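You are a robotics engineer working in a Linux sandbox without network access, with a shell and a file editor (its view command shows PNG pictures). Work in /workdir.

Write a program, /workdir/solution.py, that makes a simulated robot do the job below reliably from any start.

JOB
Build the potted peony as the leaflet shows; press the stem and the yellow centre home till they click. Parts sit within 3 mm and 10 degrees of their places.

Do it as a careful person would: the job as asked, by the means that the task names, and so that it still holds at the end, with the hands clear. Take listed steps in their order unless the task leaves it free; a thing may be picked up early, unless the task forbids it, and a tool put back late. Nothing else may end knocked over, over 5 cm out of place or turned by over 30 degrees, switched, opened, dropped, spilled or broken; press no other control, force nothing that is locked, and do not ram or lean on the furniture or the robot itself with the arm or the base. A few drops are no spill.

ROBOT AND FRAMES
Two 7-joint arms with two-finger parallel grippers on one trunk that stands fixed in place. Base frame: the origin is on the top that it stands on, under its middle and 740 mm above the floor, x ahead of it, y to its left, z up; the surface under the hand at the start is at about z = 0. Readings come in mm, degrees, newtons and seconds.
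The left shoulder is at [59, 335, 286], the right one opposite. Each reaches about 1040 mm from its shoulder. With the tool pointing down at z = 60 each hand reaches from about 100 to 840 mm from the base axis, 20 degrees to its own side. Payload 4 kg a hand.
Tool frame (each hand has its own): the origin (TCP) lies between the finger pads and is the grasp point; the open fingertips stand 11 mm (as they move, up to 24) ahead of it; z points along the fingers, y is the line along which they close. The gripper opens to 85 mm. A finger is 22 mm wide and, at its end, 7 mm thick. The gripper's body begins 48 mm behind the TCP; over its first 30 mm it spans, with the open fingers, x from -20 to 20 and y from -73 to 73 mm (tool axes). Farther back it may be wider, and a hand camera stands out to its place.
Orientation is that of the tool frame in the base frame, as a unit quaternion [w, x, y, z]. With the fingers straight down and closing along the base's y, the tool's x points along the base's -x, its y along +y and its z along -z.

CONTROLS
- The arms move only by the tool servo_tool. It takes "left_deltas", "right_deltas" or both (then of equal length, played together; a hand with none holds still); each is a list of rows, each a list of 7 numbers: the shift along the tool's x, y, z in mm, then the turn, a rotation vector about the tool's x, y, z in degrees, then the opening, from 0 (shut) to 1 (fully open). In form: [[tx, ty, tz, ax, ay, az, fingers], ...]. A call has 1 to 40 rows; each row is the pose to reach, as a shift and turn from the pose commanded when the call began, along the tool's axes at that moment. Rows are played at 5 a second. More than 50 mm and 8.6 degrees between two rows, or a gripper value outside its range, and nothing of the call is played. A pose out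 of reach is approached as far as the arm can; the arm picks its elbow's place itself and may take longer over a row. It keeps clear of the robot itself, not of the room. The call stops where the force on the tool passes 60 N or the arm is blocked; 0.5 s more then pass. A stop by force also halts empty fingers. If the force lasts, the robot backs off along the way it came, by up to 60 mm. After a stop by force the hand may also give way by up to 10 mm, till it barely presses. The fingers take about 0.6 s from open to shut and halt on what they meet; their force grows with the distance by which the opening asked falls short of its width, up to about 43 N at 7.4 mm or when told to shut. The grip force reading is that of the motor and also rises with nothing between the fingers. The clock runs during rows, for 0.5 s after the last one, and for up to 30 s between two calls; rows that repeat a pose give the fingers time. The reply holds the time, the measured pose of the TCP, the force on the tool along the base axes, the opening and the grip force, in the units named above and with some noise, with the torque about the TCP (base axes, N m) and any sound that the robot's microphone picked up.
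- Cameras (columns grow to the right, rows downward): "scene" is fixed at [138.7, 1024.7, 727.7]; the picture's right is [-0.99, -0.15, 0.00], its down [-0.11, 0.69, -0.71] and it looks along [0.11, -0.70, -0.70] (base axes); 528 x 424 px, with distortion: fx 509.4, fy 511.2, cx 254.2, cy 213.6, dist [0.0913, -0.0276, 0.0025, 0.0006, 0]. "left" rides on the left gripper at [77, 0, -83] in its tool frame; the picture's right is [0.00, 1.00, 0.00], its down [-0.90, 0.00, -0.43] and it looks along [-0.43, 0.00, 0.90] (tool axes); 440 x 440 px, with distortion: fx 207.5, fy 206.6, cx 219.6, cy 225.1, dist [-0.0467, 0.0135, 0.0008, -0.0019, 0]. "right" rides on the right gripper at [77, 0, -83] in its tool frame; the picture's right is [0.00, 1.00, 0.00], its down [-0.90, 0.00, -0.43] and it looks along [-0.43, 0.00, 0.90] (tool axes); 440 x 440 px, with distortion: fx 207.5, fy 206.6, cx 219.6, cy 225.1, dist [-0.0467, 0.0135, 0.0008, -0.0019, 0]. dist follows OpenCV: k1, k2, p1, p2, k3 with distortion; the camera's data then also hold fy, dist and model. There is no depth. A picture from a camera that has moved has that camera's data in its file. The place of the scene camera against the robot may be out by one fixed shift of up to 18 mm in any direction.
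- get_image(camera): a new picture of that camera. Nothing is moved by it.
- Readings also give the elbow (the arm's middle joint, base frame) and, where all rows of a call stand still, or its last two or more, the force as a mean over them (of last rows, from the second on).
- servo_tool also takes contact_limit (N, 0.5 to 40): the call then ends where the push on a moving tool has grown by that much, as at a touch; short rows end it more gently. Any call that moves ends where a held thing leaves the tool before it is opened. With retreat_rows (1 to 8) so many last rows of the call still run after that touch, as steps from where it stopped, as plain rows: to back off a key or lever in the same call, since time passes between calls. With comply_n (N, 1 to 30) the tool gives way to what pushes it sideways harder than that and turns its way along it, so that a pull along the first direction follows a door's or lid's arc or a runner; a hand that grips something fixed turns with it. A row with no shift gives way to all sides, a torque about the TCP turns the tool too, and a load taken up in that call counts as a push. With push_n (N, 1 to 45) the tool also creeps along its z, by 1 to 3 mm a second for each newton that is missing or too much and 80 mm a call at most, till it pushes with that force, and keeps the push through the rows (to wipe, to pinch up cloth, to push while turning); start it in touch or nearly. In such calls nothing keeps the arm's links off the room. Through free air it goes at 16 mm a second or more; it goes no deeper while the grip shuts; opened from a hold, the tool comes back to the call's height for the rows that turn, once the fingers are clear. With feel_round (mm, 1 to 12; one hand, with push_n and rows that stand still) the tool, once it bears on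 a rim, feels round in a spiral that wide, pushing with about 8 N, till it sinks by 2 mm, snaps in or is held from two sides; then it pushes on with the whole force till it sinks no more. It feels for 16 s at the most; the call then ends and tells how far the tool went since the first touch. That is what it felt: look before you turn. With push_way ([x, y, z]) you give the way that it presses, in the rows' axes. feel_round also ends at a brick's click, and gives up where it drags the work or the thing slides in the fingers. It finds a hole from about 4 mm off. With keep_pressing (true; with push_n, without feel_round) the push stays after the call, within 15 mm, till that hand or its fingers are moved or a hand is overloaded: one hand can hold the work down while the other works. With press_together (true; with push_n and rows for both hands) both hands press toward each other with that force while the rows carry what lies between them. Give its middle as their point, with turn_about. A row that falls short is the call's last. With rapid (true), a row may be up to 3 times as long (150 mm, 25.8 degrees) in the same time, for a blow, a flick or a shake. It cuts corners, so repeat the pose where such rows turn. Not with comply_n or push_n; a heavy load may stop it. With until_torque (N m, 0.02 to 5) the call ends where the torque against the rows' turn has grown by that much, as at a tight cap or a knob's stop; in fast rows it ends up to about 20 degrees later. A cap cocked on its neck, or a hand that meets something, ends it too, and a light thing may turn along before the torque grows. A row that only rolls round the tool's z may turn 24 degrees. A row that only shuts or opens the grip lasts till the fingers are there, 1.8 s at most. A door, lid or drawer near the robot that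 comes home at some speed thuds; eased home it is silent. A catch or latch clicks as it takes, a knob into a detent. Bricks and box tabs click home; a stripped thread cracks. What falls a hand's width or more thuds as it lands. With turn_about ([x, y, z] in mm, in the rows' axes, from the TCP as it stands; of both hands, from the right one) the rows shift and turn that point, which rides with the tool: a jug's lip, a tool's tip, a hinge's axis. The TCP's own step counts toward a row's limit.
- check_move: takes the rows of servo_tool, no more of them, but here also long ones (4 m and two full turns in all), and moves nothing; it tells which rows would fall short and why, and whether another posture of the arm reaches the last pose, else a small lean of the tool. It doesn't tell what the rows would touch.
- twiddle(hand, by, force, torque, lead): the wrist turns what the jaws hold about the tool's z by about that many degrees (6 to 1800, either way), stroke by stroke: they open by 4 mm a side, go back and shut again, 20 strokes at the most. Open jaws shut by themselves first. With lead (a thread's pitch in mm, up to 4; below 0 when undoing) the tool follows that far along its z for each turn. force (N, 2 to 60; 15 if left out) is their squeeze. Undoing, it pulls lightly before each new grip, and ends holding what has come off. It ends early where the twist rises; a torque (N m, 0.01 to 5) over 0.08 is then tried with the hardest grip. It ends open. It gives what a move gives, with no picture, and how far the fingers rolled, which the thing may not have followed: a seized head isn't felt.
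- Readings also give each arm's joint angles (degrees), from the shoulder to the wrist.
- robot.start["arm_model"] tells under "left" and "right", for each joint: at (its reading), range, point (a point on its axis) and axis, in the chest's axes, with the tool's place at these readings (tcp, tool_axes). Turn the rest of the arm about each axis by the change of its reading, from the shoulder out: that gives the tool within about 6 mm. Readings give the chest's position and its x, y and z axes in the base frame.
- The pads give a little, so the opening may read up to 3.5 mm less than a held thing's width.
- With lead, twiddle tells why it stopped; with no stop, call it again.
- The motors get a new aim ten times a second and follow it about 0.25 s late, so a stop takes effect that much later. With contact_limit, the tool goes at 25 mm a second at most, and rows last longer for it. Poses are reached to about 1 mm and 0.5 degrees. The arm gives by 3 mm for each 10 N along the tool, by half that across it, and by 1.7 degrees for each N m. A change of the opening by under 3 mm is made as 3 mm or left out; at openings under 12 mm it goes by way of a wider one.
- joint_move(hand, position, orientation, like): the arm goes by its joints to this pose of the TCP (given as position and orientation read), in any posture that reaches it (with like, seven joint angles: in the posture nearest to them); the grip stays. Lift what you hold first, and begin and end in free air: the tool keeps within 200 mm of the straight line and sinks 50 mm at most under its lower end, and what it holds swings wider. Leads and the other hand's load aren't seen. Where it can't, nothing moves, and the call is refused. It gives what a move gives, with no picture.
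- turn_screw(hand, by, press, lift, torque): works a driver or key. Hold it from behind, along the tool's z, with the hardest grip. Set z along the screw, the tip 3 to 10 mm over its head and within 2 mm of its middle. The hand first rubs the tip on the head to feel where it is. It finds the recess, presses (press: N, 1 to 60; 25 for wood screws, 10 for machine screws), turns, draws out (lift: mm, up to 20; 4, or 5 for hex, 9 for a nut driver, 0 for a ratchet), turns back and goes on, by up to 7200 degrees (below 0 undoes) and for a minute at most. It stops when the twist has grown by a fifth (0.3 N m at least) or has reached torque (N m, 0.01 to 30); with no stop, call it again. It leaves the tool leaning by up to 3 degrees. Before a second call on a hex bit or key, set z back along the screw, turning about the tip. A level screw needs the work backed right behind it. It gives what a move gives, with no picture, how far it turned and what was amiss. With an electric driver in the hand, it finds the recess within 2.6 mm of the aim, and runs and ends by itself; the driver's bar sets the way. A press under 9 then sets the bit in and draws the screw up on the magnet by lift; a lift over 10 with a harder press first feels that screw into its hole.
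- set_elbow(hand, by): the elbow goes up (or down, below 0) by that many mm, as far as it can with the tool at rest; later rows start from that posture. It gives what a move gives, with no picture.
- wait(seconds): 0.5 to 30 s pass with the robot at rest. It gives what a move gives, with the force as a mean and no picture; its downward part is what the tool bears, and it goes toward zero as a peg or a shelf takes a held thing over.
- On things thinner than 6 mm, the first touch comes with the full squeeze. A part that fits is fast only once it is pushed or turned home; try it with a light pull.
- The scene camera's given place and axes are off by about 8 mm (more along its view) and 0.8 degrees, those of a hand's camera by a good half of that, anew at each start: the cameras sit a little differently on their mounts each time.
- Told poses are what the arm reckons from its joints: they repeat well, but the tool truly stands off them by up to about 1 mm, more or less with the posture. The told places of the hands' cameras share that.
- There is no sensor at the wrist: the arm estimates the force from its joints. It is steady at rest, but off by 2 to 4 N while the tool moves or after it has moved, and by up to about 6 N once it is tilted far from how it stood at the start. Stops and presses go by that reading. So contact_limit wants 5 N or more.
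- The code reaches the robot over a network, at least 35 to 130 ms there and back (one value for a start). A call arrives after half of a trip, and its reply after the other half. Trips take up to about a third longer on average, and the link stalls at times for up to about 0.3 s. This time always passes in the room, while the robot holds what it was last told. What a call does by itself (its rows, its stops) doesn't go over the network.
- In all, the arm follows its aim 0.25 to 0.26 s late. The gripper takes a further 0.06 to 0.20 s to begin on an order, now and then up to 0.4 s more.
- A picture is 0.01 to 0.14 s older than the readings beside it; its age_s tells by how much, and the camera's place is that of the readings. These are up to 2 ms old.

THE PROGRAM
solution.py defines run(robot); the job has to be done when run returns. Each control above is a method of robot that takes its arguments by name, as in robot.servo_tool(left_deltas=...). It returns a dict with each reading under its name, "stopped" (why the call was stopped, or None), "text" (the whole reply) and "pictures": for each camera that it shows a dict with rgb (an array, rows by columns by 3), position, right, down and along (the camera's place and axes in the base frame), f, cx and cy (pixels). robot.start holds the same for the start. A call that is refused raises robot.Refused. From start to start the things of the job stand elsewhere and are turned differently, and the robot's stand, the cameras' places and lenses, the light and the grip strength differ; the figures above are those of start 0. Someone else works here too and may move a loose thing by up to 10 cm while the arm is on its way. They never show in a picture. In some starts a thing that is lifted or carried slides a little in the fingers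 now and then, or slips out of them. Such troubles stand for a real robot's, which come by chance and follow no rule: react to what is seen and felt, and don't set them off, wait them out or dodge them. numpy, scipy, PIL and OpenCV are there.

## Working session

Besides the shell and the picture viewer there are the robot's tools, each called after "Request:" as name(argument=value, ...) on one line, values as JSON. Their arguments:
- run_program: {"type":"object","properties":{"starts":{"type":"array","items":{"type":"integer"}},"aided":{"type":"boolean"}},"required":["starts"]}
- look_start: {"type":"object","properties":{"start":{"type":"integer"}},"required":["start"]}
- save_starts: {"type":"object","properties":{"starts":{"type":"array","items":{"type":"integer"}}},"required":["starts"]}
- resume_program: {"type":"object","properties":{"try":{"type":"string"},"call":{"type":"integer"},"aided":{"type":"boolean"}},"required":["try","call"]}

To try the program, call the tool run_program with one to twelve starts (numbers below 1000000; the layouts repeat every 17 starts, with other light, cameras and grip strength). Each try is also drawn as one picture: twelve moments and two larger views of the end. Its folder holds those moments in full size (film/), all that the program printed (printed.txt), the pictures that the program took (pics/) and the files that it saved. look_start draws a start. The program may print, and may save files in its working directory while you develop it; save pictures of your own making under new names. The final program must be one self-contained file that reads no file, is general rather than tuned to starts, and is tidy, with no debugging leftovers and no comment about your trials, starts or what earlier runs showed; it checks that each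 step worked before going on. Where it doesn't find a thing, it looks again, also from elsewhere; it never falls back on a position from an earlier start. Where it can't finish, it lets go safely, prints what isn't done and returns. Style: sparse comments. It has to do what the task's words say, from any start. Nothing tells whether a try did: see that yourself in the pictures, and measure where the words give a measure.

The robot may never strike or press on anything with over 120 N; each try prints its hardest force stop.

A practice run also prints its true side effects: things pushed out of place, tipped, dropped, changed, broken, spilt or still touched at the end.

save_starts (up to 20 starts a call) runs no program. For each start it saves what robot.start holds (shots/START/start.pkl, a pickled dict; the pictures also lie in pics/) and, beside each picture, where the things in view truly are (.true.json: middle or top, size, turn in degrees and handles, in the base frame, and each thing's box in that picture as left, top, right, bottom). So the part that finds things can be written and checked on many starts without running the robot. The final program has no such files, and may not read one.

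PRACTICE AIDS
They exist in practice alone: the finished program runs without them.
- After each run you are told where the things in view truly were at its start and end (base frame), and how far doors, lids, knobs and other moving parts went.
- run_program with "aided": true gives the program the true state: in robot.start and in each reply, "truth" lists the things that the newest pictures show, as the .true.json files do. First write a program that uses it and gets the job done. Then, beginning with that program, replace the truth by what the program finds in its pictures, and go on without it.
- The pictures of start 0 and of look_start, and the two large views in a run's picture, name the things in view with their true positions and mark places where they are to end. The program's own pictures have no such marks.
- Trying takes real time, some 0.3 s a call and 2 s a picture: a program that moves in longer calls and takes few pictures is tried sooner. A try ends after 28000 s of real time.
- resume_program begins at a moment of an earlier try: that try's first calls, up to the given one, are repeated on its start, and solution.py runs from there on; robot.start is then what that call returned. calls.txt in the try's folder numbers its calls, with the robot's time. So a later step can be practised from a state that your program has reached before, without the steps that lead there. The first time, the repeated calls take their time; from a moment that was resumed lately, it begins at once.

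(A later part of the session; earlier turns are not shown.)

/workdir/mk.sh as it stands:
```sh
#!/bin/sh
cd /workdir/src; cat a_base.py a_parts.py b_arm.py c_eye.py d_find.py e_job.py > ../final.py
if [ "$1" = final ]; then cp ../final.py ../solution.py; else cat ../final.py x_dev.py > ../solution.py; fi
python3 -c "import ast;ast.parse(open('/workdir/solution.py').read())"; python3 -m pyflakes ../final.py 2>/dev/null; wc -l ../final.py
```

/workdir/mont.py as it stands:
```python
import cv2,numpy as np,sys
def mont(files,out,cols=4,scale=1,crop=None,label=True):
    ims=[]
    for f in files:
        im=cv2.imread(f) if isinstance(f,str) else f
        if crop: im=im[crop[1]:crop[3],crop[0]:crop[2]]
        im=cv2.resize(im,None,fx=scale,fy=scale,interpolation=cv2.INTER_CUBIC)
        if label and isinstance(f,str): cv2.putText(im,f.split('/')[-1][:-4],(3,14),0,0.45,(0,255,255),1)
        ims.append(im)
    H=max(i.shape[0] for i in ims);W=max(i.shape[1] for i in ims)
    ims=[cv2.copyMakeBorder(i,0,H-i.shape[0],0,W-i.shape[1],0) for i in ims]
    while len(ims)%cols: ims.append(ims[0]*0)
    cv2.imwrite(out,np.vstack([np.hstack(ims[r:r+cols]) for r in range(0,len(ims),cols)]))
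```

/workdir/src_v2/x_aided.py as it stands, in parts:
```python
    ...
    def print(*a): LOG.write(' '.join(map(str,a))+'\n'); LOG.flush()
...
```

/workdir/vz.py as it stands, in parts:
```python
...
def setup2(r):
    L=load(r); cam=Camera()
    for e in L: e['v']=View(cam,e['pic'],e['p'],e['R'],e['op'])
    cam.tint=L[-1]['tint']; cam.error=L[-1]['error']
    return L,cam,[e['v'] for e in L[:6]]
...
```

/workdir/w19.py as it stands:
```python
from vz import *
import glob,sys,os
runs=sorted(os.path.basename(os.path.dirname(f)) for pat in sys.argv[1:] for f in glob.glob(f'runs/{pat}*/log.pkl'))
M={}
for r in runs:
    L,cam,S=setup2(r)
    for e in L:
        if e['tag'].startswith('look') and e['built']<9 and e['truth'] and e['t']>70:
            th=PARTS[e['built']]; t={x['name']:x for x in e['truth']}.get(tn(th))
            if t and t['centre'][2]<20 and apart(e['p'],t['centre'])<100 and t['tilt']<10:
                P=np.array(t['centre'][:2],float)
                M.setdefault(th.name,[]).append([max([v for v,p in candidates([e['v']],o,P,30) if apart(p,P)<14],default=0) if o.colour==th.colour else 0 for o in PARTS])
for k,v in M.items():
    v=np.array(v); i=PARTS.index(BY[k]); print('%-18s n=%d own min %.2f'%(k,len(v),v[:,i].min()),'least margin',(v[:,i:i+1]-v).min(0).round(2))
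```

View /workdir/v/a.png

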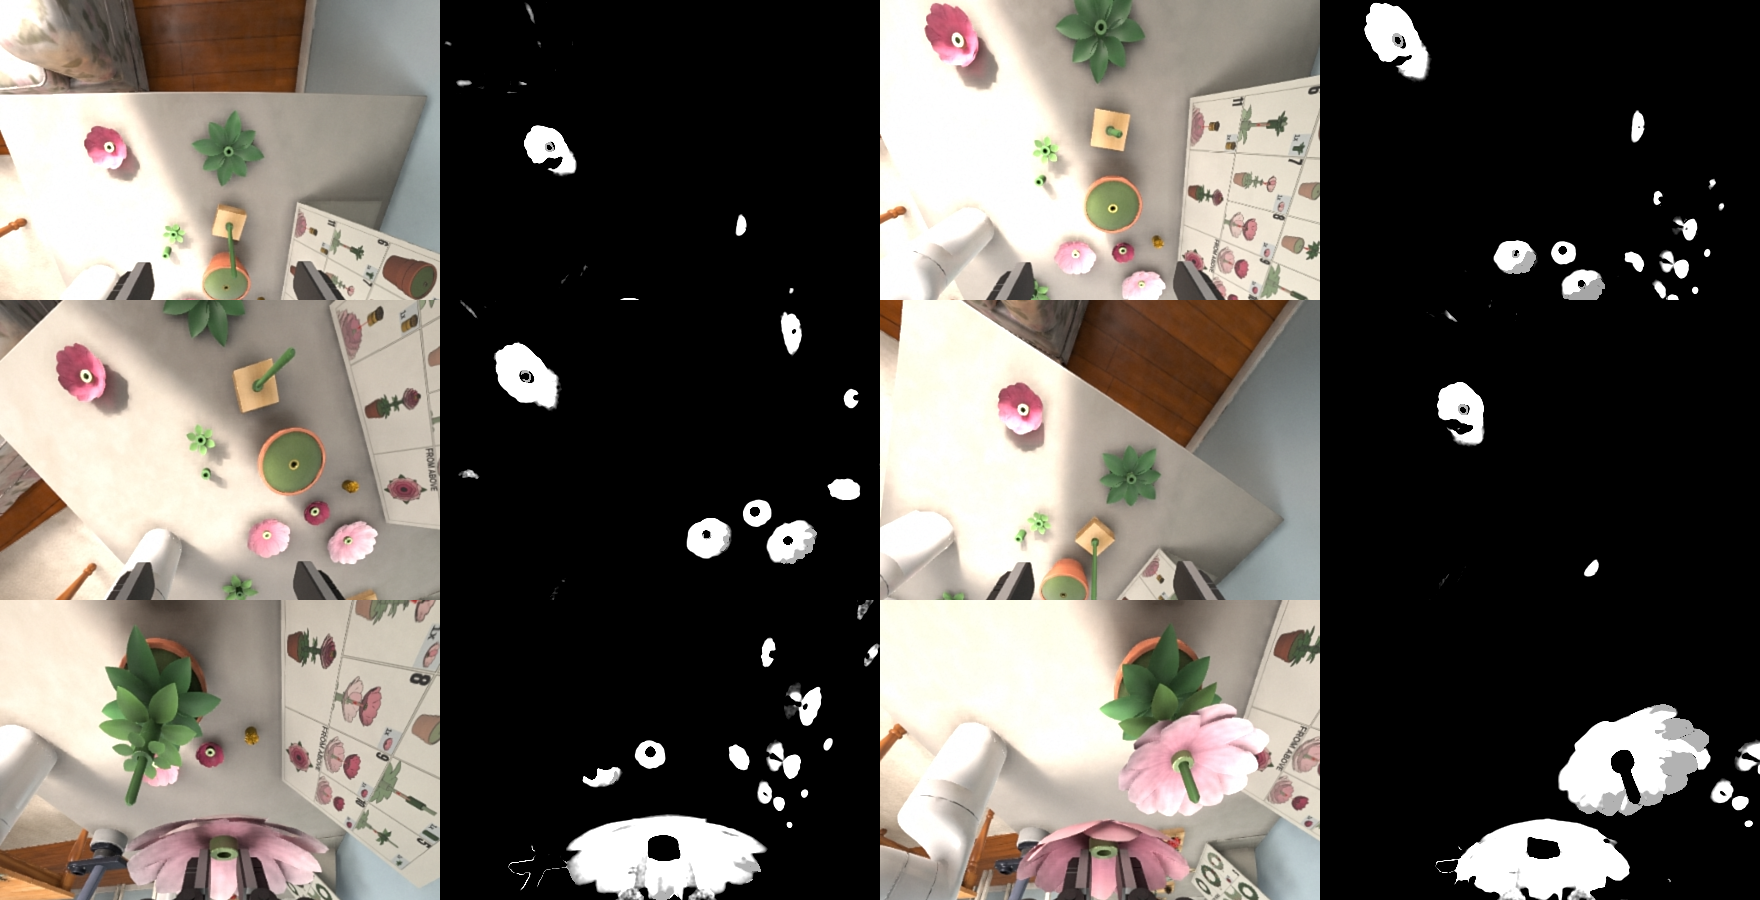

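```bash
cd /workdir; cat v/after.txt; python3 w19.py 023 022 2>&1 | tail -12
```

```text
 63 .85/     .65/.20 .84/     .88/     .89/    r.19 .89/    r.37 .90/    r.54 .89/    r.71 .76/    
 62 .87/     .82/.39 .84/.33 .86/.38 .97/    r.23 .91/    r.40 .83/    r.49 .79/    r.68 .82/    
 60 .87/     .79/.28 .83/     .90/     .96/    r.25 .88/    r.38 .85/    r.51 .88/    r.71 .80/    
 59 .84/     .93/.44 .84/.35 .80/.35 .96/    r.21 .77/    r.35 .76/    r.53 .88/    r.74 .89/    
 58 .87/     .89/.31 .88/     .87/     .92/    r.26 .90/    r.43 .84/    r.53 .88/    r.70 .86/    
 57 .87/     .91/.29 .85/     .90/.33 .97/    r.24 .85/    r.39 .87/    r.56 .89/    r.72 .86/    
 56 .89/     .89/.06 .85/     .93/     .89/    r.26 .87/    r.40 .85/    r.59 .89/    r.74 .72/    
 55 .86/     .87/.26 .85/     .90/     .97/    r.21 .86/    r.41 .82/    r.61 .79/    r.66 .52/    
 53 .88/     .81/.35 .85/.31 .94/.33 .87/    r.27 .89/    r.41 .81/    r.57 .90/    r.76 .88/    
 67 .86/     .71/.06 .78/.22 .89/.39 .95/    r.25 .72/    r.38 .85/    r.55 .83/    r.71 .61/    
 66 .87/     .87/.03 .84/     .94/     .99/    r.22 .90/    r.41 .87/    r.59 .72/    r.62 .68/    
 65 .86/     .85/.32 .85/     .93/     .96/    r.25 .91/    r.40 .81/    r.55 .90/    r.74 .93/    
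 64 .87/     .90/.22 .87/     .95/.32 .90/    r.25 .88/    r.43 .84/    r.57 .93/    r.71 .63/    
 61 .85/     .87/.29 .86/     .88/.37 .86/    r.22 .83/    r.41 .70/    r.61 .82/    r.76 .75/    
 54 .91/     .90/.10 .88/     .90/.38 .93/    r.24 .89/    r.43 .84/    r.58 .86/    r.76 .91/    
 52 .87/     .92/.06 .86/     .92/     .89/    r.26 .72/    r.43 .80/    r.62 .35/    r.59 .63/    
 51 .86/     .90/.28 .84/     .95/.31 .96/    r.21 .90/    r.41 .87/    r.54 .89/    r.68 .74/    
 50 .87/     .64/.06 .86/.34 .94/.45 .92/    r.25 .86/    r.38 .88/    r.55 .95/    r.74 .70/    
 48 .85/     .83/.04 .88/     .56/     .91/    r.24 .63/    r.38 .67/    r.53 .85/    r.70 .74/    
 46 .86/     .77/.16 .85/     .88/     .97/    r.25 .83/    r.38 .84/    r.54 .88/    r.69 .76/    
 45 .88/     .84/.43 .83/     .94/.48 .87/    r.20 .79/    r.42 .77/    r.55 .89/    r.74 .87/    
 43 .87/     .85/.31 .85/     .89/     .99/    r.24 .88/    r.40 .84/    r.58 .88/    r.76 .75/    
 42 .87/     .89/.42 .83/.35 .88/.36 .99/    r.23 .90/    r.41 .88/    r.57 .89/    r.75 .86/    
 41 .86/     .94/.40 .88/     .86/     .89/    r.26 .89/    r.43 .83/    r.58 .89/    r.75 .89/    
 36 .84/     .85/.28 .85/.31 .91/.36 .89/    r.25 .90/    r.44 .83/    r.57 .85/    r.69 .93/    
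 35 .88/     .90/.09 .84/     .94/     .93/    r.26 .87/    r.45 .89/    r.60 .72/    r.61 .79/    
 39 .88/     .91/.10 .86/     .88/     .97/    r.26 .88/    r.39 .84/    r.57 .87/    r.70 .77/    
 38 .87/     .85/.33 .84/.30 .91/.33 .97/    r.22 .91/    r.43 .91/    r.63 .92/    r.71 .71/    
 37 .80/     .93/.11 .79/     .89/.43 .70/    r.07 .78/    r.41 .72/    r.59 .81/    r.75 .89/    
 17 .88/     .89/.36 .83/.33 .96/.32 .98/    r.21 .90/    r.40 .81/    r.56 .85/    r.69 .67/    
 30 .87/     .88/.31 .81/.32 .97/.32 .92/    r.24 .90/    r.41 .84/    r.57 .94/    r.74 .74/    
 27 .88/     .85/.42 .84/.34 .91/.30 .99/    r.22 .92/    r.41 .91/    r.58 .91/    r.75 .88/    
 24 .87/     .92/.31 .84/     .91/     .98/    r.24 .91/    r.42 .85/    r.58 .90/    r.75 .91/    
large leaf ring    n=18 own min 0.84 least margin [0.   0.84 0.34 0.84 0.84 0.84 0.84 0.84 0.84]
stem sleeve        n=18 own min 0.62 least margin [0.62 0.   0.62 0.62 0.62 0.62 0.62 0.62 0.62]
small leaf ring    n=17 own min 0.82 least margin [0.82 0.82 0.   0.72 0.82 0.82 0.82 0.82 0.82]
calyx              n=23 own min 0.00 least margin [0. 0. 0. 0. 0. 0. 0. 0. 0.]
large petal ring   n=20 own min 0.84 least margin [0.84 0.84 0.84 0.84 0.   0.32 0.84 0.84 0.84]
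medium petal ring  n=23 own min 0.88 least margin [0.88 0.88 0.88 0.88 0.17 0.   0.88 0.88 0.88]
small petal ring   n=20 own min 0.84 least margin [0.84 0.84 0.84 0.84 0.82 0.21 0.   0.84 0.84]
tiny petal ring    n=20 own min 0.94 least margin [0.94 0.94 0.94 0.94 0.94 0.94 0.64 0.   0.94]
yellow centre      n=19 own min 0.55 least margin [0.55 0.55 0.55 0.55 0.55 0.55 0.55 0.55 0.  ]
```

```bash
cd /workdir; cat > t.py <<'E'
from vz import *
from mont import mont
L,cam,S=setup2('023_start59'); ims=[]
for k in range(39,47):
    e=L[k]; t={x['name']:x for x in e['truth'] or []}.get('green calyx')
    print(k,e['tag'],round(e['t']),e['p'].round(),round(e['op'],1),t and (np.round(t['centre'],1),t['tilt']), e['places'].get('calyx'))
    ims.append(e['v'].rgb[:330,:,::-1].astype(np.uint8).copy())
mont(ims,'v/a.png',cols=4,label=False)
E
python3 t.py; grep -n "" runs/023_start59/calls.txt | sed -n 180,200p | cut -c1-220
```

```text
39 thread/g 224 [377. 382. 300.] 16.9 (array([263., 480.,  15.]), 0) [262.22 480.43]
40 look_from/look_at 241 [268. 446. 137.] 22.7 (array([263., 480.,  15.]), 0) [262.22 480.43]
41 pick/g 246 [262. 484.  68.] 22.7 (array([263., 480.,  15.]), 0) [262.35 480.83]
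42 look_from/look_at 261 [252. 445. 137.] 25.2 (array([267., 459.,  15.]), 0) [262.79 480.56]
43 look_from/look_at 270 [287. 429. 153.] 24.1 (array([267., 459.,  15.]), 0) [266.43 459.6 ]
44 pick/g 272 [265. 463.  68.] 24.1 (array([267., 459.,  15.]), 0) [266.51 459.55]
45 pick/g 278 [265. 462.  52.] 16.9 (array([267., 460.,  15.]), 1) [266.55 459.52]
46 aim/g 282 [310. 396. 334.] 16.9 (array([309., 394., 298.]), 1) [266.55 459.52]
180:180 252.4 s servo_tool
181:181 253.6 s servo_tool
182:182 255.0 s servo_tool
183:183 257.2 s servo_tool
184:184 258.7 s servo_tool
185:185 261.3 s servo_tool
186:186 261.4 s get_image
187:187 262.7 s servo_tool
188:188 264.1 s servo_tool
189:189 265.7 s servo_tool
190:190 266.9 s servo_tool
191:191 270.0 s servo_tool
192:192 270.1 s get_image
193:193 271.9 s servo_tool
194:194 272.0 s get_image
195:195 272.8 s servo_tool
196:196 273.6 s servo_tool
197:197 274.4 s servo_tool
198:198 275.2 s servo_tool
199:199 276.6 s servo_tool
200:200 277.9 s servo_tool
```

View /workdir/v/a.png

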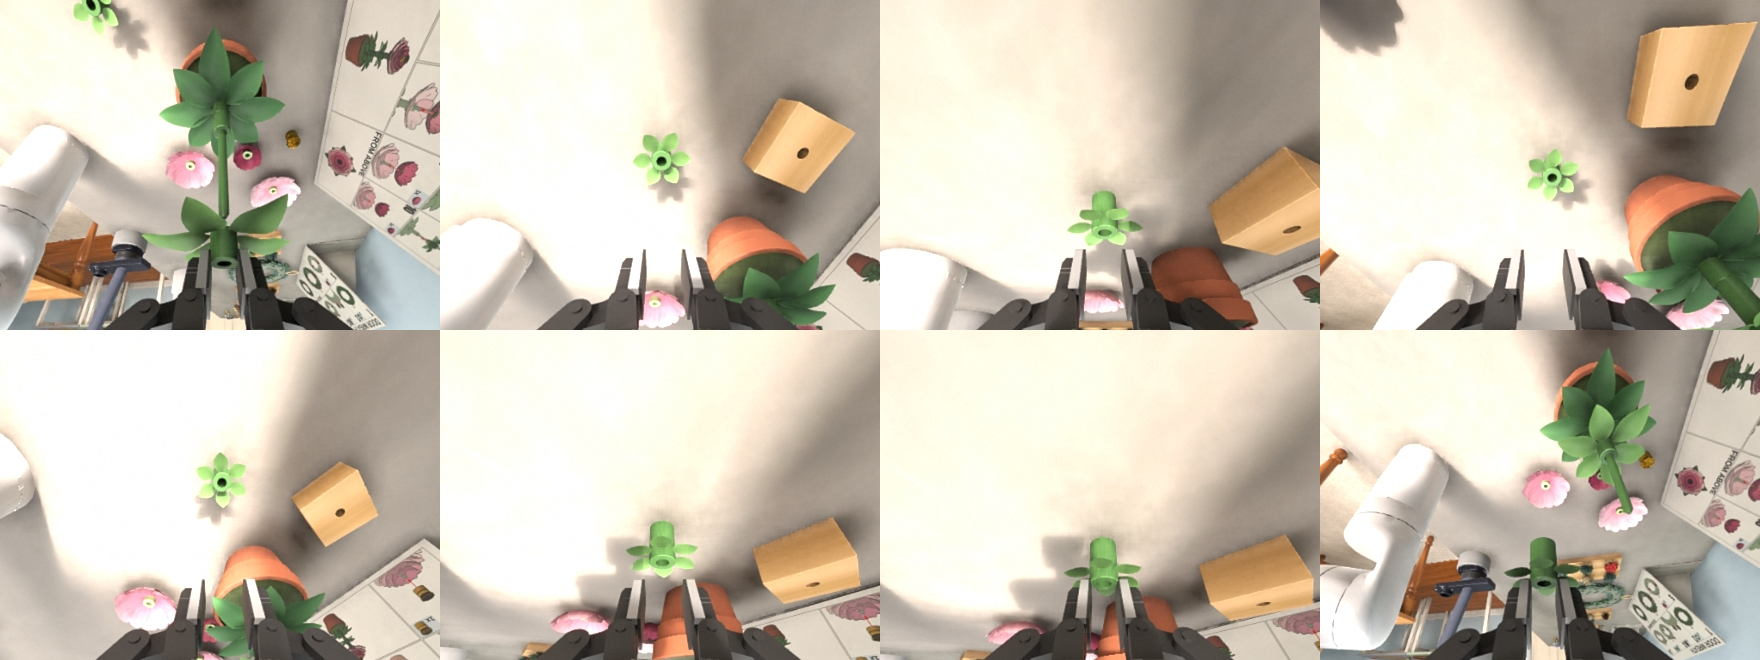

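Request:
save_starts(starts=[200,201,202,203,204,205,206,207,208,209,210,211,212,213,214,215,216,217,218,219])

```text
shots/200: start.pkl, pics/000_scene.true.json, pics/000_right.true.json, pics/000_left.true.json
shots/201: start.pkl, pics/000_scene.true.json, pics/000_right.true.json, pics/000_left.true.json
shots/202: start.pkl, pics/000_scene.true.json, pics/000_right.true.json, pics/000_left.true.json
shots/203: start.pkl, pics/000_scene.true.json, pics/000_right.true.json, pics/000_left.true.json
shots/204: start.pkl, pics/000_scene.true.json, pics/000_right.true.json, pics/000_left.true.json
shots/205: start.pkl, pics/000_scene.true.json, pics/000_right.true.json, pics/000_left.true.json
shots/206: start.pkl, pics/000_scene.true.json, pics/000_right.true.json, pics/000_left.true.json
shots/207: start.pkl, pics/000_scene.true.json, pics/000_right.true.json, pics/000_left.true.json
shots/208: start.pkl, pics/000_scene.true.json, pics/000_right.true.json, pics/000_left.true.json
shots/209: start.pkl, pics/000_scene.true.json, pics/000_right.true.json, pics/000_left.true.json
shots/210: start.pkl, pics/000_scene.true.json, pics/000_right.true.json, pics/000_left.true.json
shots/211: start.pkl, pics/000_scene.true.json, pics/000_right.true.json, pics/000_left.true.json
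shots/212: start.pkl, pics/000_scene.true.json, pics/000_right.true.json, pics/000_left.true.json
shots/213: start.pkl, pics/000_scene.true.json, pics/000_right.true.json, pics/000_left.true.json
shots/214: start.pkl, pics/000_scene.true.json, pics/000_right.true.json, pics/000_left.true.json
shots/215: start.pkl, pics/000_scene.true.json, pics/000_right.true.json, pics/000_left.true.json
shots/216: start.pkl, pics/000_scene.true.json, pics/000_right.true.json, pics/000_left.true.json
shots/217: start.pkl, pics/000_scene.true.json, pics/000_right.true.json, pics/000_left.true.json
shots/218: start.pkl, pics/000_scene.true.json, pics/000_right.true.json, pics/000_left.true.json
shots/219: start.pkl, pics/000_scene.true.json, pics/000_right.true.json, pics/000_left.true.json
```

Request:
save_starts(starts=[220,221,222,223,224,225,226,227,228,229,230,231,232,233,234,235,236,237,238,239])

```text
shots/220: start.pkl, pics/000_scene.true.json, pics/000_right.true.json, pics/000_left.true.json
shots/221: start.pkl, pics/000_scene.true.json, pics/000_right.true.json, pics/000_left.true.json
shots/222: start.pkl, pics/000_scene.true.json, pics/000_right.true.json, pics/000_left.true.json
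shots/223: start.pkl, pics/000_scene.true.json, pics/000_right.true.json, pics/000_left.true.json
shots/224: start.pkl, pics/000_scene.true.json, pics/000_right.true.json, pics/000_left.true.json
shots/225: start.pkl, pics/000_scene.true.json, pics/000_right.true.json, pics/000_left.true.json
shots/226: start.pkl, pics/000_scene.true.json, pics/000_right.true.json, pics/000_left.true.json
shots/227: start.pkl, pics/000_scene.true.json, pics/000_right.true.json, pics/000_left.true.json
shots/228: start.pkl, pics/000_scene.true.json, pics/000_right.true.json, pics/000_left.true.json
shots/229: start.pkl, pics/000_scene.true.json, pics/000_right.true.json, pics/000_left.true.json
shots/230: start.pkl, pics/000_scene.true.json, pics/000_right.true.json, pics/000_left.true.json
shots/231: start.pkl, pics/000_scene.true.json, pics/000_right.true.json, pics/000_left.true.json
shots/232: start.pkl, pics/000_scene.true.json, pics/000_right.true.json, pics/000_left.true.json
shots/233: start.pkl, pics/000_scene.true.json, pics/000_right.true.json, pics/000_left.true.json
shots/234: start.pkl, pics/000_scene.true.json, pics/000_right.true.json, pics/000_left.true.json
shots/235: start.pkl, pics/000_scene.true.json, pics/000_right.true.json, pics/000_left.true.json
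shots/236: start.pkl, pics/000_scene.true.json, pics/000_right.true.json, pics/000_left.true.json
shots/237: start.pkl, pics/000_scene.true.json, pics/000_right.true.json, pics/000_left.true.json
shots/238: start.pkl, pics/000_scene.true.json, pics/000_right.true.json, pics/000_left.true.json
shots/239: start.pkl, pics/000_scene.true.json, pics/000_right.true.json, pics/000_left.true.json
```

Request:
save_starts(starts=[240,241,242,243,244,245,246,247,248,249,250,251,252,253,254,255,256,257,258,259])

```text
shots/240: start.pkl, pics/000_scene.true.json, pics/000_right.true.json, pics/000_left.true.json
shots/241: start.pkl, pics/000_scene.true.json, pics/000_right.true.json, pics/000_left.true.json
shots/242: start.pkl, pics/000_scene.true.json, pics/000_right.true.json, pics/000_left.true.json
shots/243: start.pkl, pics/000_scene.true.json, pics/000_right.true.json, pics/000_left.true.json
shots/244: start.pkl, pics/000_scene.true.json, pics/000_right.true.json, pics/000_left.true.json
shots/245: start.pkl, pics/000_scene.true.json, pics/000_right.true.json, pics/000_left.true.json
shots/246: start.pkl, pics/000_scene.true.json, pics/000_right.true.json, pics/000_left.true.json
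shots/247: start.pkl, pics/000_scene.true.json, pics/000_right.true.json, pics/000_left.true.json
shots/248: start.pkl, pics/000_scene.true.json, pics/000_right.true.json, pics/000_left.true.json
shots/249: start.pkl, pics/000_scene.true.json, pics/000_right.true.json, pics/000_left.true.json
shots/250: start.pkl, pics/000_scene.true.json, pics/000_right.true.json, pics/000_left.true.json
shots/251: start.pkl, pics/000_scene.true.json, pics/000_right.true.json, pics/000_left.true.json
shots/252: start.pkl, pics/000_scene.true.json, pics/000_right.true.json, pics/000_left.true.json
shots/253: start.pkl, pics/000_scene.true.json, pics/000_right.true.json, pics/000_left.true.json
shots/254: start.pkl, pics/000_scene.true.json, pics/000_right.true.json, pics/000_left.true.json
shots/255: start.pkl, pics/000_scene.true.json, pics/000_right.true.json, pics/000_left.true.json
shots/256: start.pkl, pics/000_scene.true.json, pics/000_right.true.json, pics/000_left.true.json
shots/257: start.pkl, pics/000_scene.true.json, pics/000_right.true.json, pics/000_left.true.json
shots/258: start.pkl, pics/000_scene.true.json, pics/000_right.true.json, pics/000_left.true.json
shots/259: start.pkl, pics/000_scene.true.json, pics/000_right.true.json, pics/000_left.true.json
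```

```bash
cd /workdir; cat > t.py <<'E'
import cv2,numpy as np
ims=[]
for s in range(200,260):
    im=cv2.resize(cv2.imread(f'shots/{s}/pics/000_left.png')[:290],(198,130),interpolation=cv2.INTER_AREA)
    cv2.putText(im,str(s),(2,12),0,.45,(255,0,0),1); ims.append(im)
cv2.imwrite('v/a.png',np.vstack([np.hstack(ims[k:k+10]) for k in range(0,60,10)]))
E
python3 t.py
```

```text
(no output)
```

View /workdir/v/a.png

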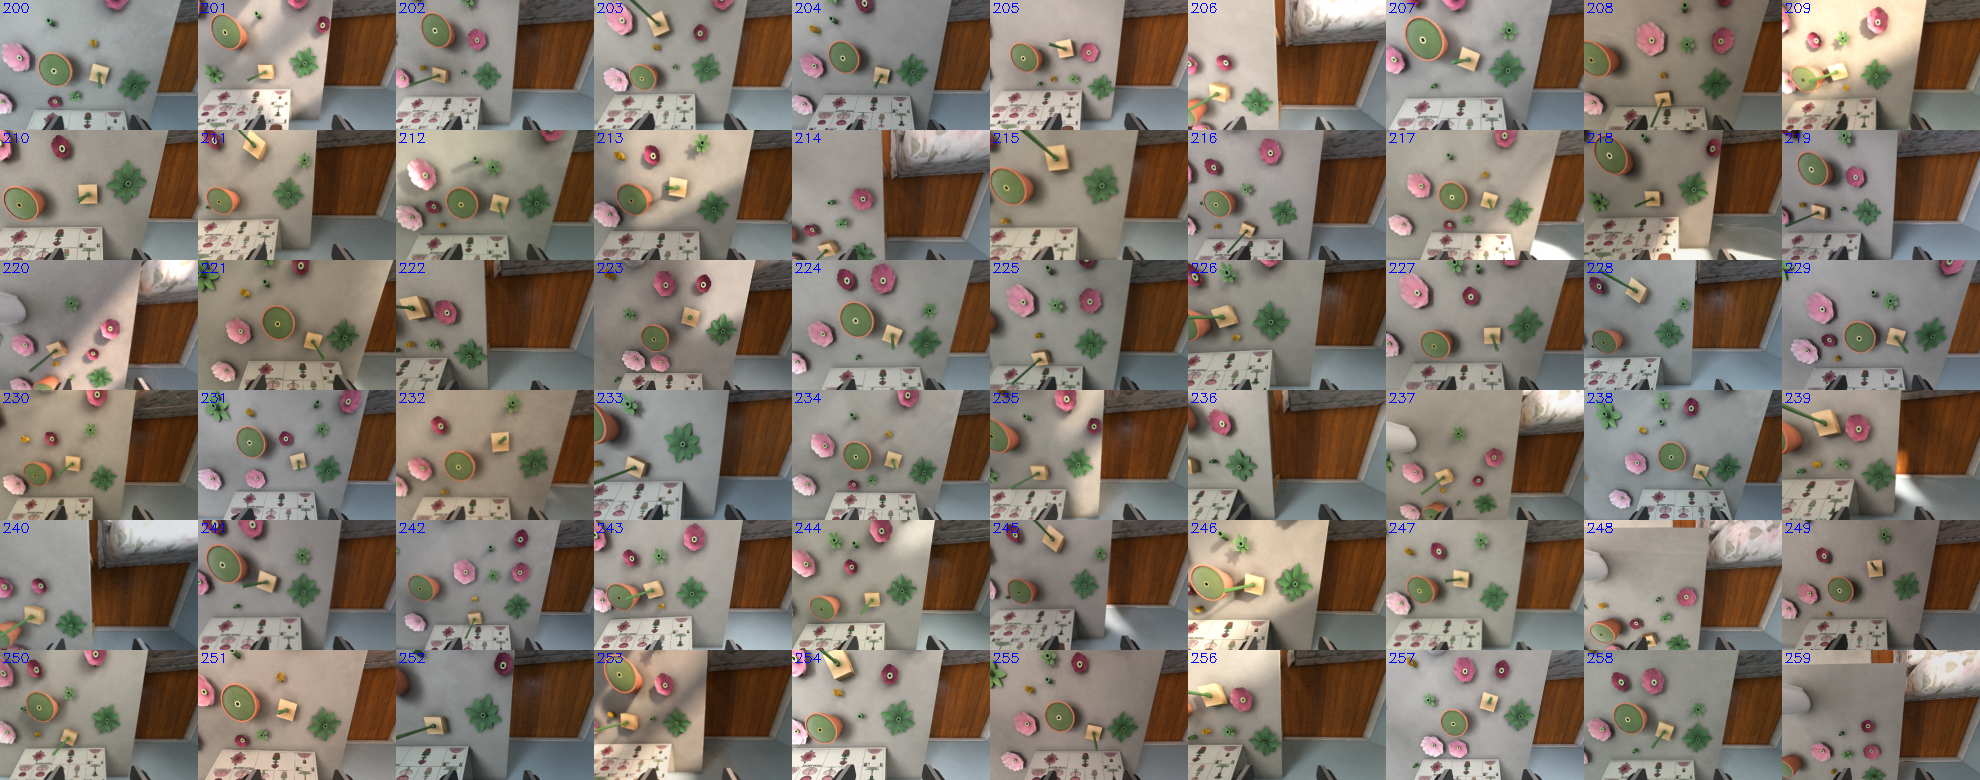

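```bash
cd /workdir; ./mk.sh; wc -l solution.py; du -sh runs; df -h . | tail -1
```

```text
1488 ../final.py
1551 solution.py
5.3G	runs
/dev/vda        252G  6.9G   75G   9% /
```

Request:
run_program(starts=[59,209,246,253,213,220,206,256], aided=true)

```text
start 59: the program ran to its end; ended at 463 s after 352 calls; force stops 0; side effects: none; picture: runs/027_start59/film.png
truly, at the start (base frame, mm): mossy clay pot middle [377.0, 377.0, 41.0], turned -105.0 degrees; large leaf ring middle [380.0, 650.0, 11.0], turned 80.0 degrees; green stem sleeve middle [239.0, 424.0, 15.0], turned 80.0 degrees; small leaf ring middle [150.0, 123.0, 11.0], turned -161.0 degrees; green calyx middle [263.0, 480.0, 15.0], turned -170.0 degrees; large petal ring middle [445.0, 126.0, 13.0], turned 0.0 degrees; medium petal ring middle [283.0, 237.0, 14.0], turned -2.0 degrees; small petal ring middle [154.0, 659.0, 14.0], turned -73.0 degrees; tiny petal ring middle [397.0, 239.0, 12.0], turned 100.0 degrees; flower stem middle [383.0, 504.0, 104.0], turned -104.0 degrees; yellow flower centre middle [478.0, 257.0, 13.0], turned 102.0 degrees; teal succulent middle [350.0, -97.0, 25.0], turned -16.0 degrees; red berry cluster middle [428.0, -97.0, 26.0], turned 58.0 degrees; teal succulent middle [272.0, -97.0, 25.0], turned -90.0 degrees; drilled block middle [383.0, 504.0, 17.0], turned -104.0 degrees; drilled board middle [350.0, -135.0, 9.0], turned -90.0 degrees
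truly, at the end (base frame, mm): mossy clay pot middle [377.0, 378.0, 41.0], turned -105.0 degrees; large leaf ring middle [376.0, 378.0, 105.0], turned 172.0 degrees; green stem sleeve middle [376.0, 378.0, 131.0], turned 75.0 degrees; small leaf ring middle [377.0, 374.0, 157.0], turned -78.0 degrees; large petal ring middle [376.0, 380.0, 211.0], turned 125.0 degrees; medium petal ring middle [376.0, 378.0, 222.0], turned 107.0 degrees; small petal ring middle [376.0, 378.0, 232.0], turned -173.0 degrees; tiny petal ring middle [377.0, 377.0, 240.0], turned -69.0 degrees; yellow flower centre middle [377.0, 378.0, 253.0], turned -47.0 degrees; drilled block middle [383.0, 504.0, 17.0], turned -104.0 degrees; drilled board middle [350.0, -645.0, 9.0], turned -90.0 degrees; peony leaflet middle [628.0, 336.0, 133.0], turned -90.0 degrees; wreath ring middle [385.0, -391.0, 13.0], turned -90.0 degrees
The peony is built.

start 209: the program ran to its end; ended at 479 s after 325 calls; force stops 0; side effects: none; picture: runs/027_start209/film.png
truly, at the start (base frame, mm): mossy clay pot middle [427.0, 192.0, 41.0], turned -177.0 degrees; large leaf ring middle [425.0, 470.0, 11.0], turned -89.0 degrees; green stem sleeve middle [420.0, -114.0, 15.0], turned 75.0 degrees; small leaf ring middle [292.0, -30.0, 11.0], turned -48.0 degrees; green calyx middle [284.0, 350.0, 15.0], turned -98.0 degrees; large petal ring middle [448.0, 44.0, 13.0], turned -112.0 degrees; medium petal ring middle [215.0, 125.0, 14.0], turned 51.0 degrees; small petal ring middle [231.0, 480.0, 14.0], turned 173.0 degrees; tiny petal ring middle [287.0, 237.0, 12.0], turned 176.0 degrees; flower stem middle [406.0, 307.0, 104.0], turned -77.0 degrees; yellow flower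 centre middle [482.0, 326.0, 13.0], turned 112.0 degrees; teal succulent middle [350.0, -197.0, 25.0], turned -16.0 degrees; red berry cluster middle [428.0, -197.0, 26.0], turned 58.0 degrees; teal succulent middle [272.0, -197.0, 25.0], turned -90.0 degrees; drilled board middle [350.0, -235.0, 9.0], turned -90.0 degrees; drilled block middle [406.0, 307.0, 17.0], turned -77.0 degrees
truly, at the end (base frame, mm): mossy clay pot middle [427.0, 192.0, 41.0], turned -177.0 degrees; large leaf ring middle [425.0, 470.0, 11.0], turned -89.0 degrees; green stem sleeve middle [420.0, -114.0, 15.0], turned 75.0 degrees; small leaf ring middle [292.0, -30.0, 11.0], turned -48.0 degrees; green calyx middle [284.0, 350.0, 15.0], turned -98.0 degrees; large petal ring middle [448.0, 44.0, 13.0], turned -112.0 degrees; medium petal ring middle [215.0, 125.0, 14.0], turned 51.0 degrees; small petal ring middle [231.0, 480.0, 14.0], turned 173.0 degrees; tiny petal ring middle [287.0, 237.0, 12.0], turned 176.0 degrees; flower stem middle [406.0, 307.0, 104.0], turned -77.0 degrees; yellow flower centre middle [482.0, 326.0, 13.0], turned 112.0 degrees; wreath ring middle [385.0, -491.0, 13.0], turned -90.0 degrees; drilled board middle [350.0, -745.0, 9.0], turned -90.0 degrees
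Again: the stem holder is not to be seen
Again: the stem holder is not to be seen
Again: the stem holder is not to be seen
Again: the stem holder is not to be seen
Again: the stem holder is not to be seen
Again: the stem holder is not to be seen
Again: the stem holder is not to be seen
Again: the stem holder is not to be seen
Again: the stem holder is not to be seen
Again: the stem holder is not to be seen
Not finished, as a step keeps failing. Not in place: stem, large leaf ring, stem sleeve, small leaf ring, calyx, large petal ring, medium petal ring, small petal ring, tiny petal ring, yellow centre

start 246: the program ran to its end; ended at 512 s after 408 calls; force stops 0; side effects: none; picture: runs/027_start246/film.png
truly, at the start (base frame, mm): mossy clay pot middle [377.0, 377.0, 41.0], turned -105.0 degrees; large leaf ring middle [380.0, 650.0, 11.0], turned 80.0 degrees; green stem sleeve middle [239.0, 424.0, 15.0], turned 80.0 degrees; small leaf ring middle [150.0, 123.0, 11.0], turned -161.0 degrees; green calyx middle [263.0, 480.0, 15.0], turned -170.0 degrees; large petal ring middle [445.0, 126.0, 13.0], turned 0.0 degrees; medium petal ring middle [283.0, 237.0, 14.0], turned -2.0 degrees; small petal ring middle [154.0, 659.0, 14.0], turned -73.0 degrees; tiny petal ring middle [397.0, 239.0, 12.0], turned 100.0 degrees; flower stem middle [383.0, 504.0, 104.0], turned -104.0 degrees; yellow flower centre middle [478.0, 257.0, 13.0], turned 102.0 degrees; drilled block middle [383.0, 504.0, 17.0], turned -104.0 degrees; red berry cluster middle [428.0, -97.0, 26.0], turned 58.0 degrees; teal succulent middle [350.0, -97.0, 25.0], turned -16.0 degrees; teal succulent middle [272.0, -97.0, 25.0], turned -90.0 degrees; teal succulent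 middle [428.0, -173.0, 25.0], turned 95.0 degrees
truly, at the end (base frame, mm): mossy clay pot middle [376.0, 378.0, 41.0], turned -105.0 degrees; large leaf ring middle [376.0, 379.0, 105.0], turned 171.0 degrees; green stem sleeve middle [376.0, 379.0, 131.0], turned 92.0 degrees; small leaf ring middle [377.0, 375.0, 157.0], turned -76.0 degrees; green calyx middle [377.0, 378.0, 183.0], turned -180.0 degrees; large petal ring middle [376.0, 381.0, 211.0], turned 124.0 degrees; medium petal ring middle [376.0, 378.0, 222.0], turned 109.0 degrees; small petal ring middle [376.0, 378.0, 232.0], turned -131.0 degrees; tiny petal ring middle [377.0, 377.0, 240.0], turned -68.0 degrees; yellow flower centre middle [376.0, 378.0, 253.0], turned -55.0 degrees; drilled block middle [383.0, 504.0, 17.0], turned -104.0 degrees; peony leaflet middle [628.0, 336.0, 133.0], turned -90.0 degrees; drilled board middle [350.0, -645.0, 9.0], turned -90.0 degrees; wreath ring middle [385.0, -391.0, 13.0], turned -90.0 degrees
Again: the stem sleeve does not go over the tip
Again: stopped in row 5 (left hand): the held thing left the tool; the commanded pose is now the measured one
The peony is built.

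start 253: the program ran to its end; ended at 435 s after 337 calls; force stops 0; side effects: none; picture: runs/027_start253/film.png
truly, at the start (base frame, mm): mossy clay pot middle [263.0, 247.0, 41.0], turned 89.0 degrees; large leaf ring middle [439.0, 416.0, 11.0], turned 179.0 degrees; green stem sleeve middle [416.0, 307.0, 15.0], turned 7.0 degrees; small leaf ring middle [254.0, -3.0, 11.0], turned 21.0 degrees; green calyx middle [155.0, 358.0, 15.0], turned -13.0 degrees; large petal ring middle [380.0, -164.0, 13.0], turned 73.0 degrees; medium petal ring middle [443.0, -12.0, 14.0], turned 160.0 degrees; small petal ring middle [283.0, 380.0, 14.0], turned 67.0 degrees; tiny petal ring middle [127.0, 163.0, 12.0], turned 163.0 degrees; flower stem middle [427.0, 195.0, 104.0], turned -106.0 degrees; yellow flower centre middle [395.0, 116.0, 13.0], turned 67.0 degrees; drilled block middle [427.0, 195.0, 17.0], turned -106.0 degrees; peony leaflet middle [644.0, 170.0, 133.0], turned -90.0 degrees; teal succulent middle [350.0, -297.0, 25.0], turned -16.0 degrees; red berry cluster middle [428.0, -297.0, 26.0], turned 58.0 degrees; teal succulent middle [272.0, -297.0, 25.0], turned -90.0 degrees
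truly, at the end (base frame, mm): mossy clay pot middle [263.0, 247.0, 41.0], turned 89.0 degrees; large leaf ring middle [263.0, 248.0, 105.0], turned -177.0 degrees; green stem sleeve middle [264.0, 248.0, 131.0], turned -5.0 degrees; small leaf ring middle [265.0, 251.0, 157.0], turned 68.0 degrees; green calyx middle [264.0, 248.0, 183.0], turned 17.0 degrees; large petal ring middle [264.0, 249.0, 211.0], turned 85.0 degrees; medium petal ring middle [264.0, 248.0, 222.0], turned -100.0 degrees; small petal ring middle [264.0, 247.0, 232.0], turned 68.0 degrees; tiny petal ring middle [264.0, 246.0, 240.0], turned -78.0 degrees; yellow flower centre middle [263.0, 247.0, 253.0], turned -162.0 degrees; wreath ring middle [385.0, -591.0, 13.0], turned -90.0 degrees; drilled block middle [427.0, 195.0, 17.0], turned -106.0 degrees; pine cone middle [272.0, -373.0, 30.0], turned -53.0 degrees; cream rose middle [350.0, -373.0, 26.0], turned 21.0 degrees
The peony is built.

start 213: the program ran to its end; ended at 477 s after 369 calls; force stops 0; side effects: none; picture: runs/027_start213/film.png
truly, at the start (base frame, mm): mossy clay pot middle [397.0, 246.0, 41.0], turned 46.0 degrees; large leaf ring middle [440.0, 536.0, 11.0], turned -169.0 degrees; green stem sleeve middle [391.0, -7.0, 15.0], turned -95.0 degrees; small leaf ring middle [230.0, -65.0, 11.0], turned 110.0 degrees; green calyx middle [229.0, 481.0, 15.0], turned -37.0 degrees; large petal ring middle [463.0, 81.0, 13.0], turned -84.0 degrees; medium petal ring middle [168.0, 90.0, 14.0], turned -127.0 degrees; tiny petal ring middle [257.0, 315.0, 12.0], turned -74.0 degrees; flower stem middle [358.0, 397.0, 104.0], turned -99.0 degrees; yellow flower centre middle [257.0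, 203.0, 13.0], turned 39.0 degrees; drilled block middle [358.0, 397.0, 17.0], turned -99.0 degrees; peony leaflet middle [644.0, 270.0, 133.0], turned -90.0 degrees; teal succulent middle [350.0, -197.0, 25.0], turned -16.0 degrees; red berry cluster middle [428.0, -197.0, 26.0], turned 58.0 degrees; teal succulent middle [272.0, -197.0, 25.0], turned -90.0 degrees; drilled board middle [350.0, -235.0, 9.0], turned -90.0 degrees
truly, at the end (base frame, mm): mossy clay pot middle [398.0, 247.0, 41.0], turned 46.0 degrees; large leaf ring middle [398.0, 247.0, 105.0], turned -55.0 degrees; green stem sleeve middle [398.0, 247.0, 131.0], turned -2.0 degrees; small leaf ring middle [394.0, 247.0, 157.0], turned 170.0 degrees; green calyx middle [398.0, 247.0, 183.0], turned -85.0 degrees; large petal ring middle [400.0, 248.0, 211.0], turned 48.0 degrees; medium petal ring middle [398.0, 247.0, 222.0], turned -63.0 degrees; small petal ring middle [398.0, 247.0, 232.0], turned -102.0 degrees; tiny petal ring middle [398.0, 246.0, 240.0], turned -91.0 degrees; yellow flower centre middle [398.0, 247.0, 253.0], turned -167.0 degrees; peony leaflet middle [644.0, 270.0, 133.0], turned -90.0 degrees; drilled block middle [358.0, 397.0, 17.0], turned -99.0 degrees; wreath ring middle [385.0, -491.0, 13.0], turned -90.0 degrees; drilled board middle [350.0, -745.0, 9.0], turned -90.0 degrees
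The peony is built.

start 220: the program ran to its end; ended at 520 s after 416 calls; force stops 0; side effects: none; picture: runs/027_start220/film.png
truly, at the start (base frame, mm): mossy clay pot middle [404.0, 399.0, 41.0], turned 159.0 degrees; large leaf ring middle [380.0, 663.0, 11.0], turned -108.0 degrees; green stem sleeve middle [367.0, 521.0, 15.0], turned -164.0 degrees; small leaf ring middle [150.0, 197.0, 11.0], turned 12.0 degrees; green calyx middle [45.0, 563.0, 15.0], turned -26.0 degrees; large petal ring middle [423.0, 241.0, 13.0], turned -179.0 degrees; medium petal ring middle [196.0, 335.0, 14.0], turned -14.0 degrees; small petal ring middle [134.0, 704.0, 14.0], turned 131.0 degrees; tiny petal ring middle [240.0, 631.0, 12.0], turned -176.0 degrees; flower stem middle [216.0, 477.0, 104.0], turned -71.0 degrees; yellow flower centre middle [289.0, 451.0, 13.0], turned -62.0 degrees; red berry cluster middle [378.0, -47.0, 26.0], turned 58.0 degrees; teal succulent middle [300.0, -47.0, 25.0], turned -16.0 degrees; teal succulent middle [222.0, -47.0, 25.0], turned -90.0 degrees; teal succulent middle [378.0, -123.0, 25.0], turned 95.0 degrees; drilled board middle [300.0, -85.0, 9.0], turned -90.0 degrees
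truly, at the end (base frame, mm): mossy clay pot middle [404.0, 400.0, 41.0], turned 159.0 degrees; large leaf ring middle [405.0, 401.0, 105.0], turned -63.0 degrees; green stem sleeve middle [404.0, 400.0, 131.0], turned -173.0 degrees; small leaf ring middle [404.0, 404.0, 157.0], turned 100.0 degrees; green calyx middle [405.0, 400.0, 183.0], turned -96.0 degrees; large petal ring middle [406.0, 400.0, 211.0], turned -5.0 degrees; medium petal ring middle [404.0, 400.0, 222.0], turned 93.0 degrees; small petal ring middle [404.0, 400.0, 232.0], turned 72.0 degrees; tiny petal ring middle [403.0, 400.0, 240.0], turned 145.0 degrees; yellow flower centre middle [404.0, 400.0, 253.0], turned -111.0 degrees; peony leaflet middle [598.0, 403.0, 133.0], turned -90.0 degrees; drilled board middle [300.0, -595.0, 9.0], turned -90.0 degrees; drilled block middle [216.0, 477.0, 17.0], turned -71.0 degrees; square post middle [264.0, -832.0, 11.0], turned -90.0 degrees
Again: the calyx has moved or does not stand upright
Again: the calyx is not where it was
Again: the yellow centre does not stand upright
The peony is built.

start 206: the program ran to its end; ended at 499 s after 373 calls; force stops 0; side effects: none; picture: runs/027_start206/film.png
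truly, at the start (base frame, mm): mossy clay pot middle [345.0, 384.0, 41.0], turned -97.0 degrees; large leaf ring middle [322.0, 660.0, 11.0], turned 90.0 degrees; green stem sleeve middle [584.0, 110.0, 15.0], turned -154.0 degrees; small leaf ring middle [255.0, 25.0, 11.0], turned 119.0 degrees; green calyx middle [256.0, 278.0, 15.0], turned -12.0 degrees; large petal ring middle [466.0, 242.0, 13.0], turned 1.0 degrees; medium petal ring middle [477.0, 369.0, 14.0], turned 4.0 degrees; small petal ring middle [159.0, 432.0, 14.0], turned 91.0 degrees; tiny petal ring middle [157.0, 569.0, 12.0], turned -50.0 degrees; flower stem middle [268.0, 521.0, 104.0], turned -106.0 degrees; yellow flower centre middle [131.0, 238.0, 13.0], turned -87.0 degrees; teal succulent middle [350.0, -97.0, 25.0], turned -16.0 degrees; red berry cluster middle [428.0, -97.0, 26.0], turned 58.0 degrees; teal succulent middle [272.0, -97.0, 25.0], turned -90.0 degrees; drilled board middle [350.0, -135.0, 9.0], turned -90.0 degrees; cream rose middle [350.0, -173.0, 26.0], turned 21.0 degrees
truly, at the end (base frame, mm): mossy clay pot middle [345.0, 384.0, 41.0], turned -96.0 degrees; large leaf ring middle [345.0, 385.0, 105.0], turned 178.0 degrees; green stem sleeve middle [345.0, 384.0, 131.0], turned 13.0 degrees; small leaf ring middle [342.0, 384.0, 157.0], turned -180.0 degrees; green calyx middle [345.0, 384.0, 183.0], turned 141.0 degrees; large petal ring middle [343.0, 384.0, 211.0], turned 169.0 degrees; medium petal ring middle [345.0, 384.0, 222.0], turned 11.0 degrees; small petal ring middle [345.0, 384.0, 232.0], turned 97.0 degrees; tiny petal ring middle [345.0, 383.0, 240.0], turned -93.0 degrees; yellow flower centre middle [345.0, 384.0, 253.0], turned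 45.0 degrees; drilled board middle [350.0, -645.0, 9.0], turned -90.0 degrees; drilled block middle [268.0, 521.0, 17.0], turned -106.0 degrees; peony leaflet middle [644.0, 370.0, 133.0], turned -90.0 degrees; wreath ring middle [385.0, -391.0, 13.0], turned -90.0 degrees
Again: the tiny petal ring does not go over the tip
The peony is built.

start 256: the program ran to its end; ended at 472 s after 374 calls; force stops 0; side effects: none; picture: runs/027_start256/film.png
truly, at the start (base frame, mm): mossy clay pot middle [342.0, 220.0, 41.0], turned -91.0 degrees; large leaf ring middle [486.0, 529.0, 11.0], turned 82.0 degrees; green stem sleeve middle [460.0, 226.0, 15.0], turned 14.0 degrees; small leaf ring middle [227.0, -122.0, 11.0], turned -103.0 degrees; green calyx middle [434.0, 394.0, 15.0], turned -175.0 degrees; large petal ring middle [395.0, -60.0, 13.0], turned 109.0 degrees; medium petal ring middle [223.0, 22.0, 14.0], turned 160.0 degrees; small petal ring middle [323.0, 466.0, 14.0], turned -84.0 degrees; tiny petal ring middle [95.0, 180.0, 12.0], turned 117.0 degrees; flower stem middle [309.0, 369.0, 104.0], turned -81.0 degrees; yellow flower centre middle [435.0, 295.0, 13.0], turned -74.0 degrees; drilled block middle [309.0, 369.0, 17.0], turned -81.0 degrees; peony leaflet middle [594.0, 220.0, 133.0], turned -90.0 degrees; red berry cluster middle [378.0, -247.0, 26.0], turned 58.0 degrees; teal succulent middle [300.0, -247.0, 25.0], turned -16.0 degrees; teal succulent middle [222.0, -247.0, 25.0], turned -90.0 degrees
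truly, at the end (base frame, mm): mossy clay pot middle [343.0, 221.0, 41.0], turned -91.0 degrees; large leaf ring middle [343.0, 221.0, 105.0], turned -141.0 degrees; small leaf ring middle [344.0, 218.0, 157.0], turned -62.0 degrees; large petal ring middle [340.0, 222.0, 211.0], turned 170.0 degrees; medium petal ring middle [342.0, 221.0, 222.0], turned -150.0 degrees; small petal ring middle [343.0, 221.0, 232.0], turned -64.0 degrees; tiny petal ring middle [342.0, 220.0, 240.0], turned -160.0 degrees; yellow flower centre middle [343.0, 221.0, 253.0], turned -122.0 degrees; wreath ring middle [335.0, -541.0, 13.0], turned -90.0 degrees; peony leaflet middle [594.0, 220.0, 133.0], turned -90.0 degrees; drilled block middle [309.0, 369.0, 17.0], turned -81.0 degrees; drilled board middle [300.0, -795.0, 9.0], turned -90.0 degrees; pine cone middle [222.0, -323.0, 30.0], turned -53.0 degrees; cream rose middle [300.0, -323.0, 26.0], turned 21.0 degrees
Again: the large petal ring is not where it was
The peony is built.
```

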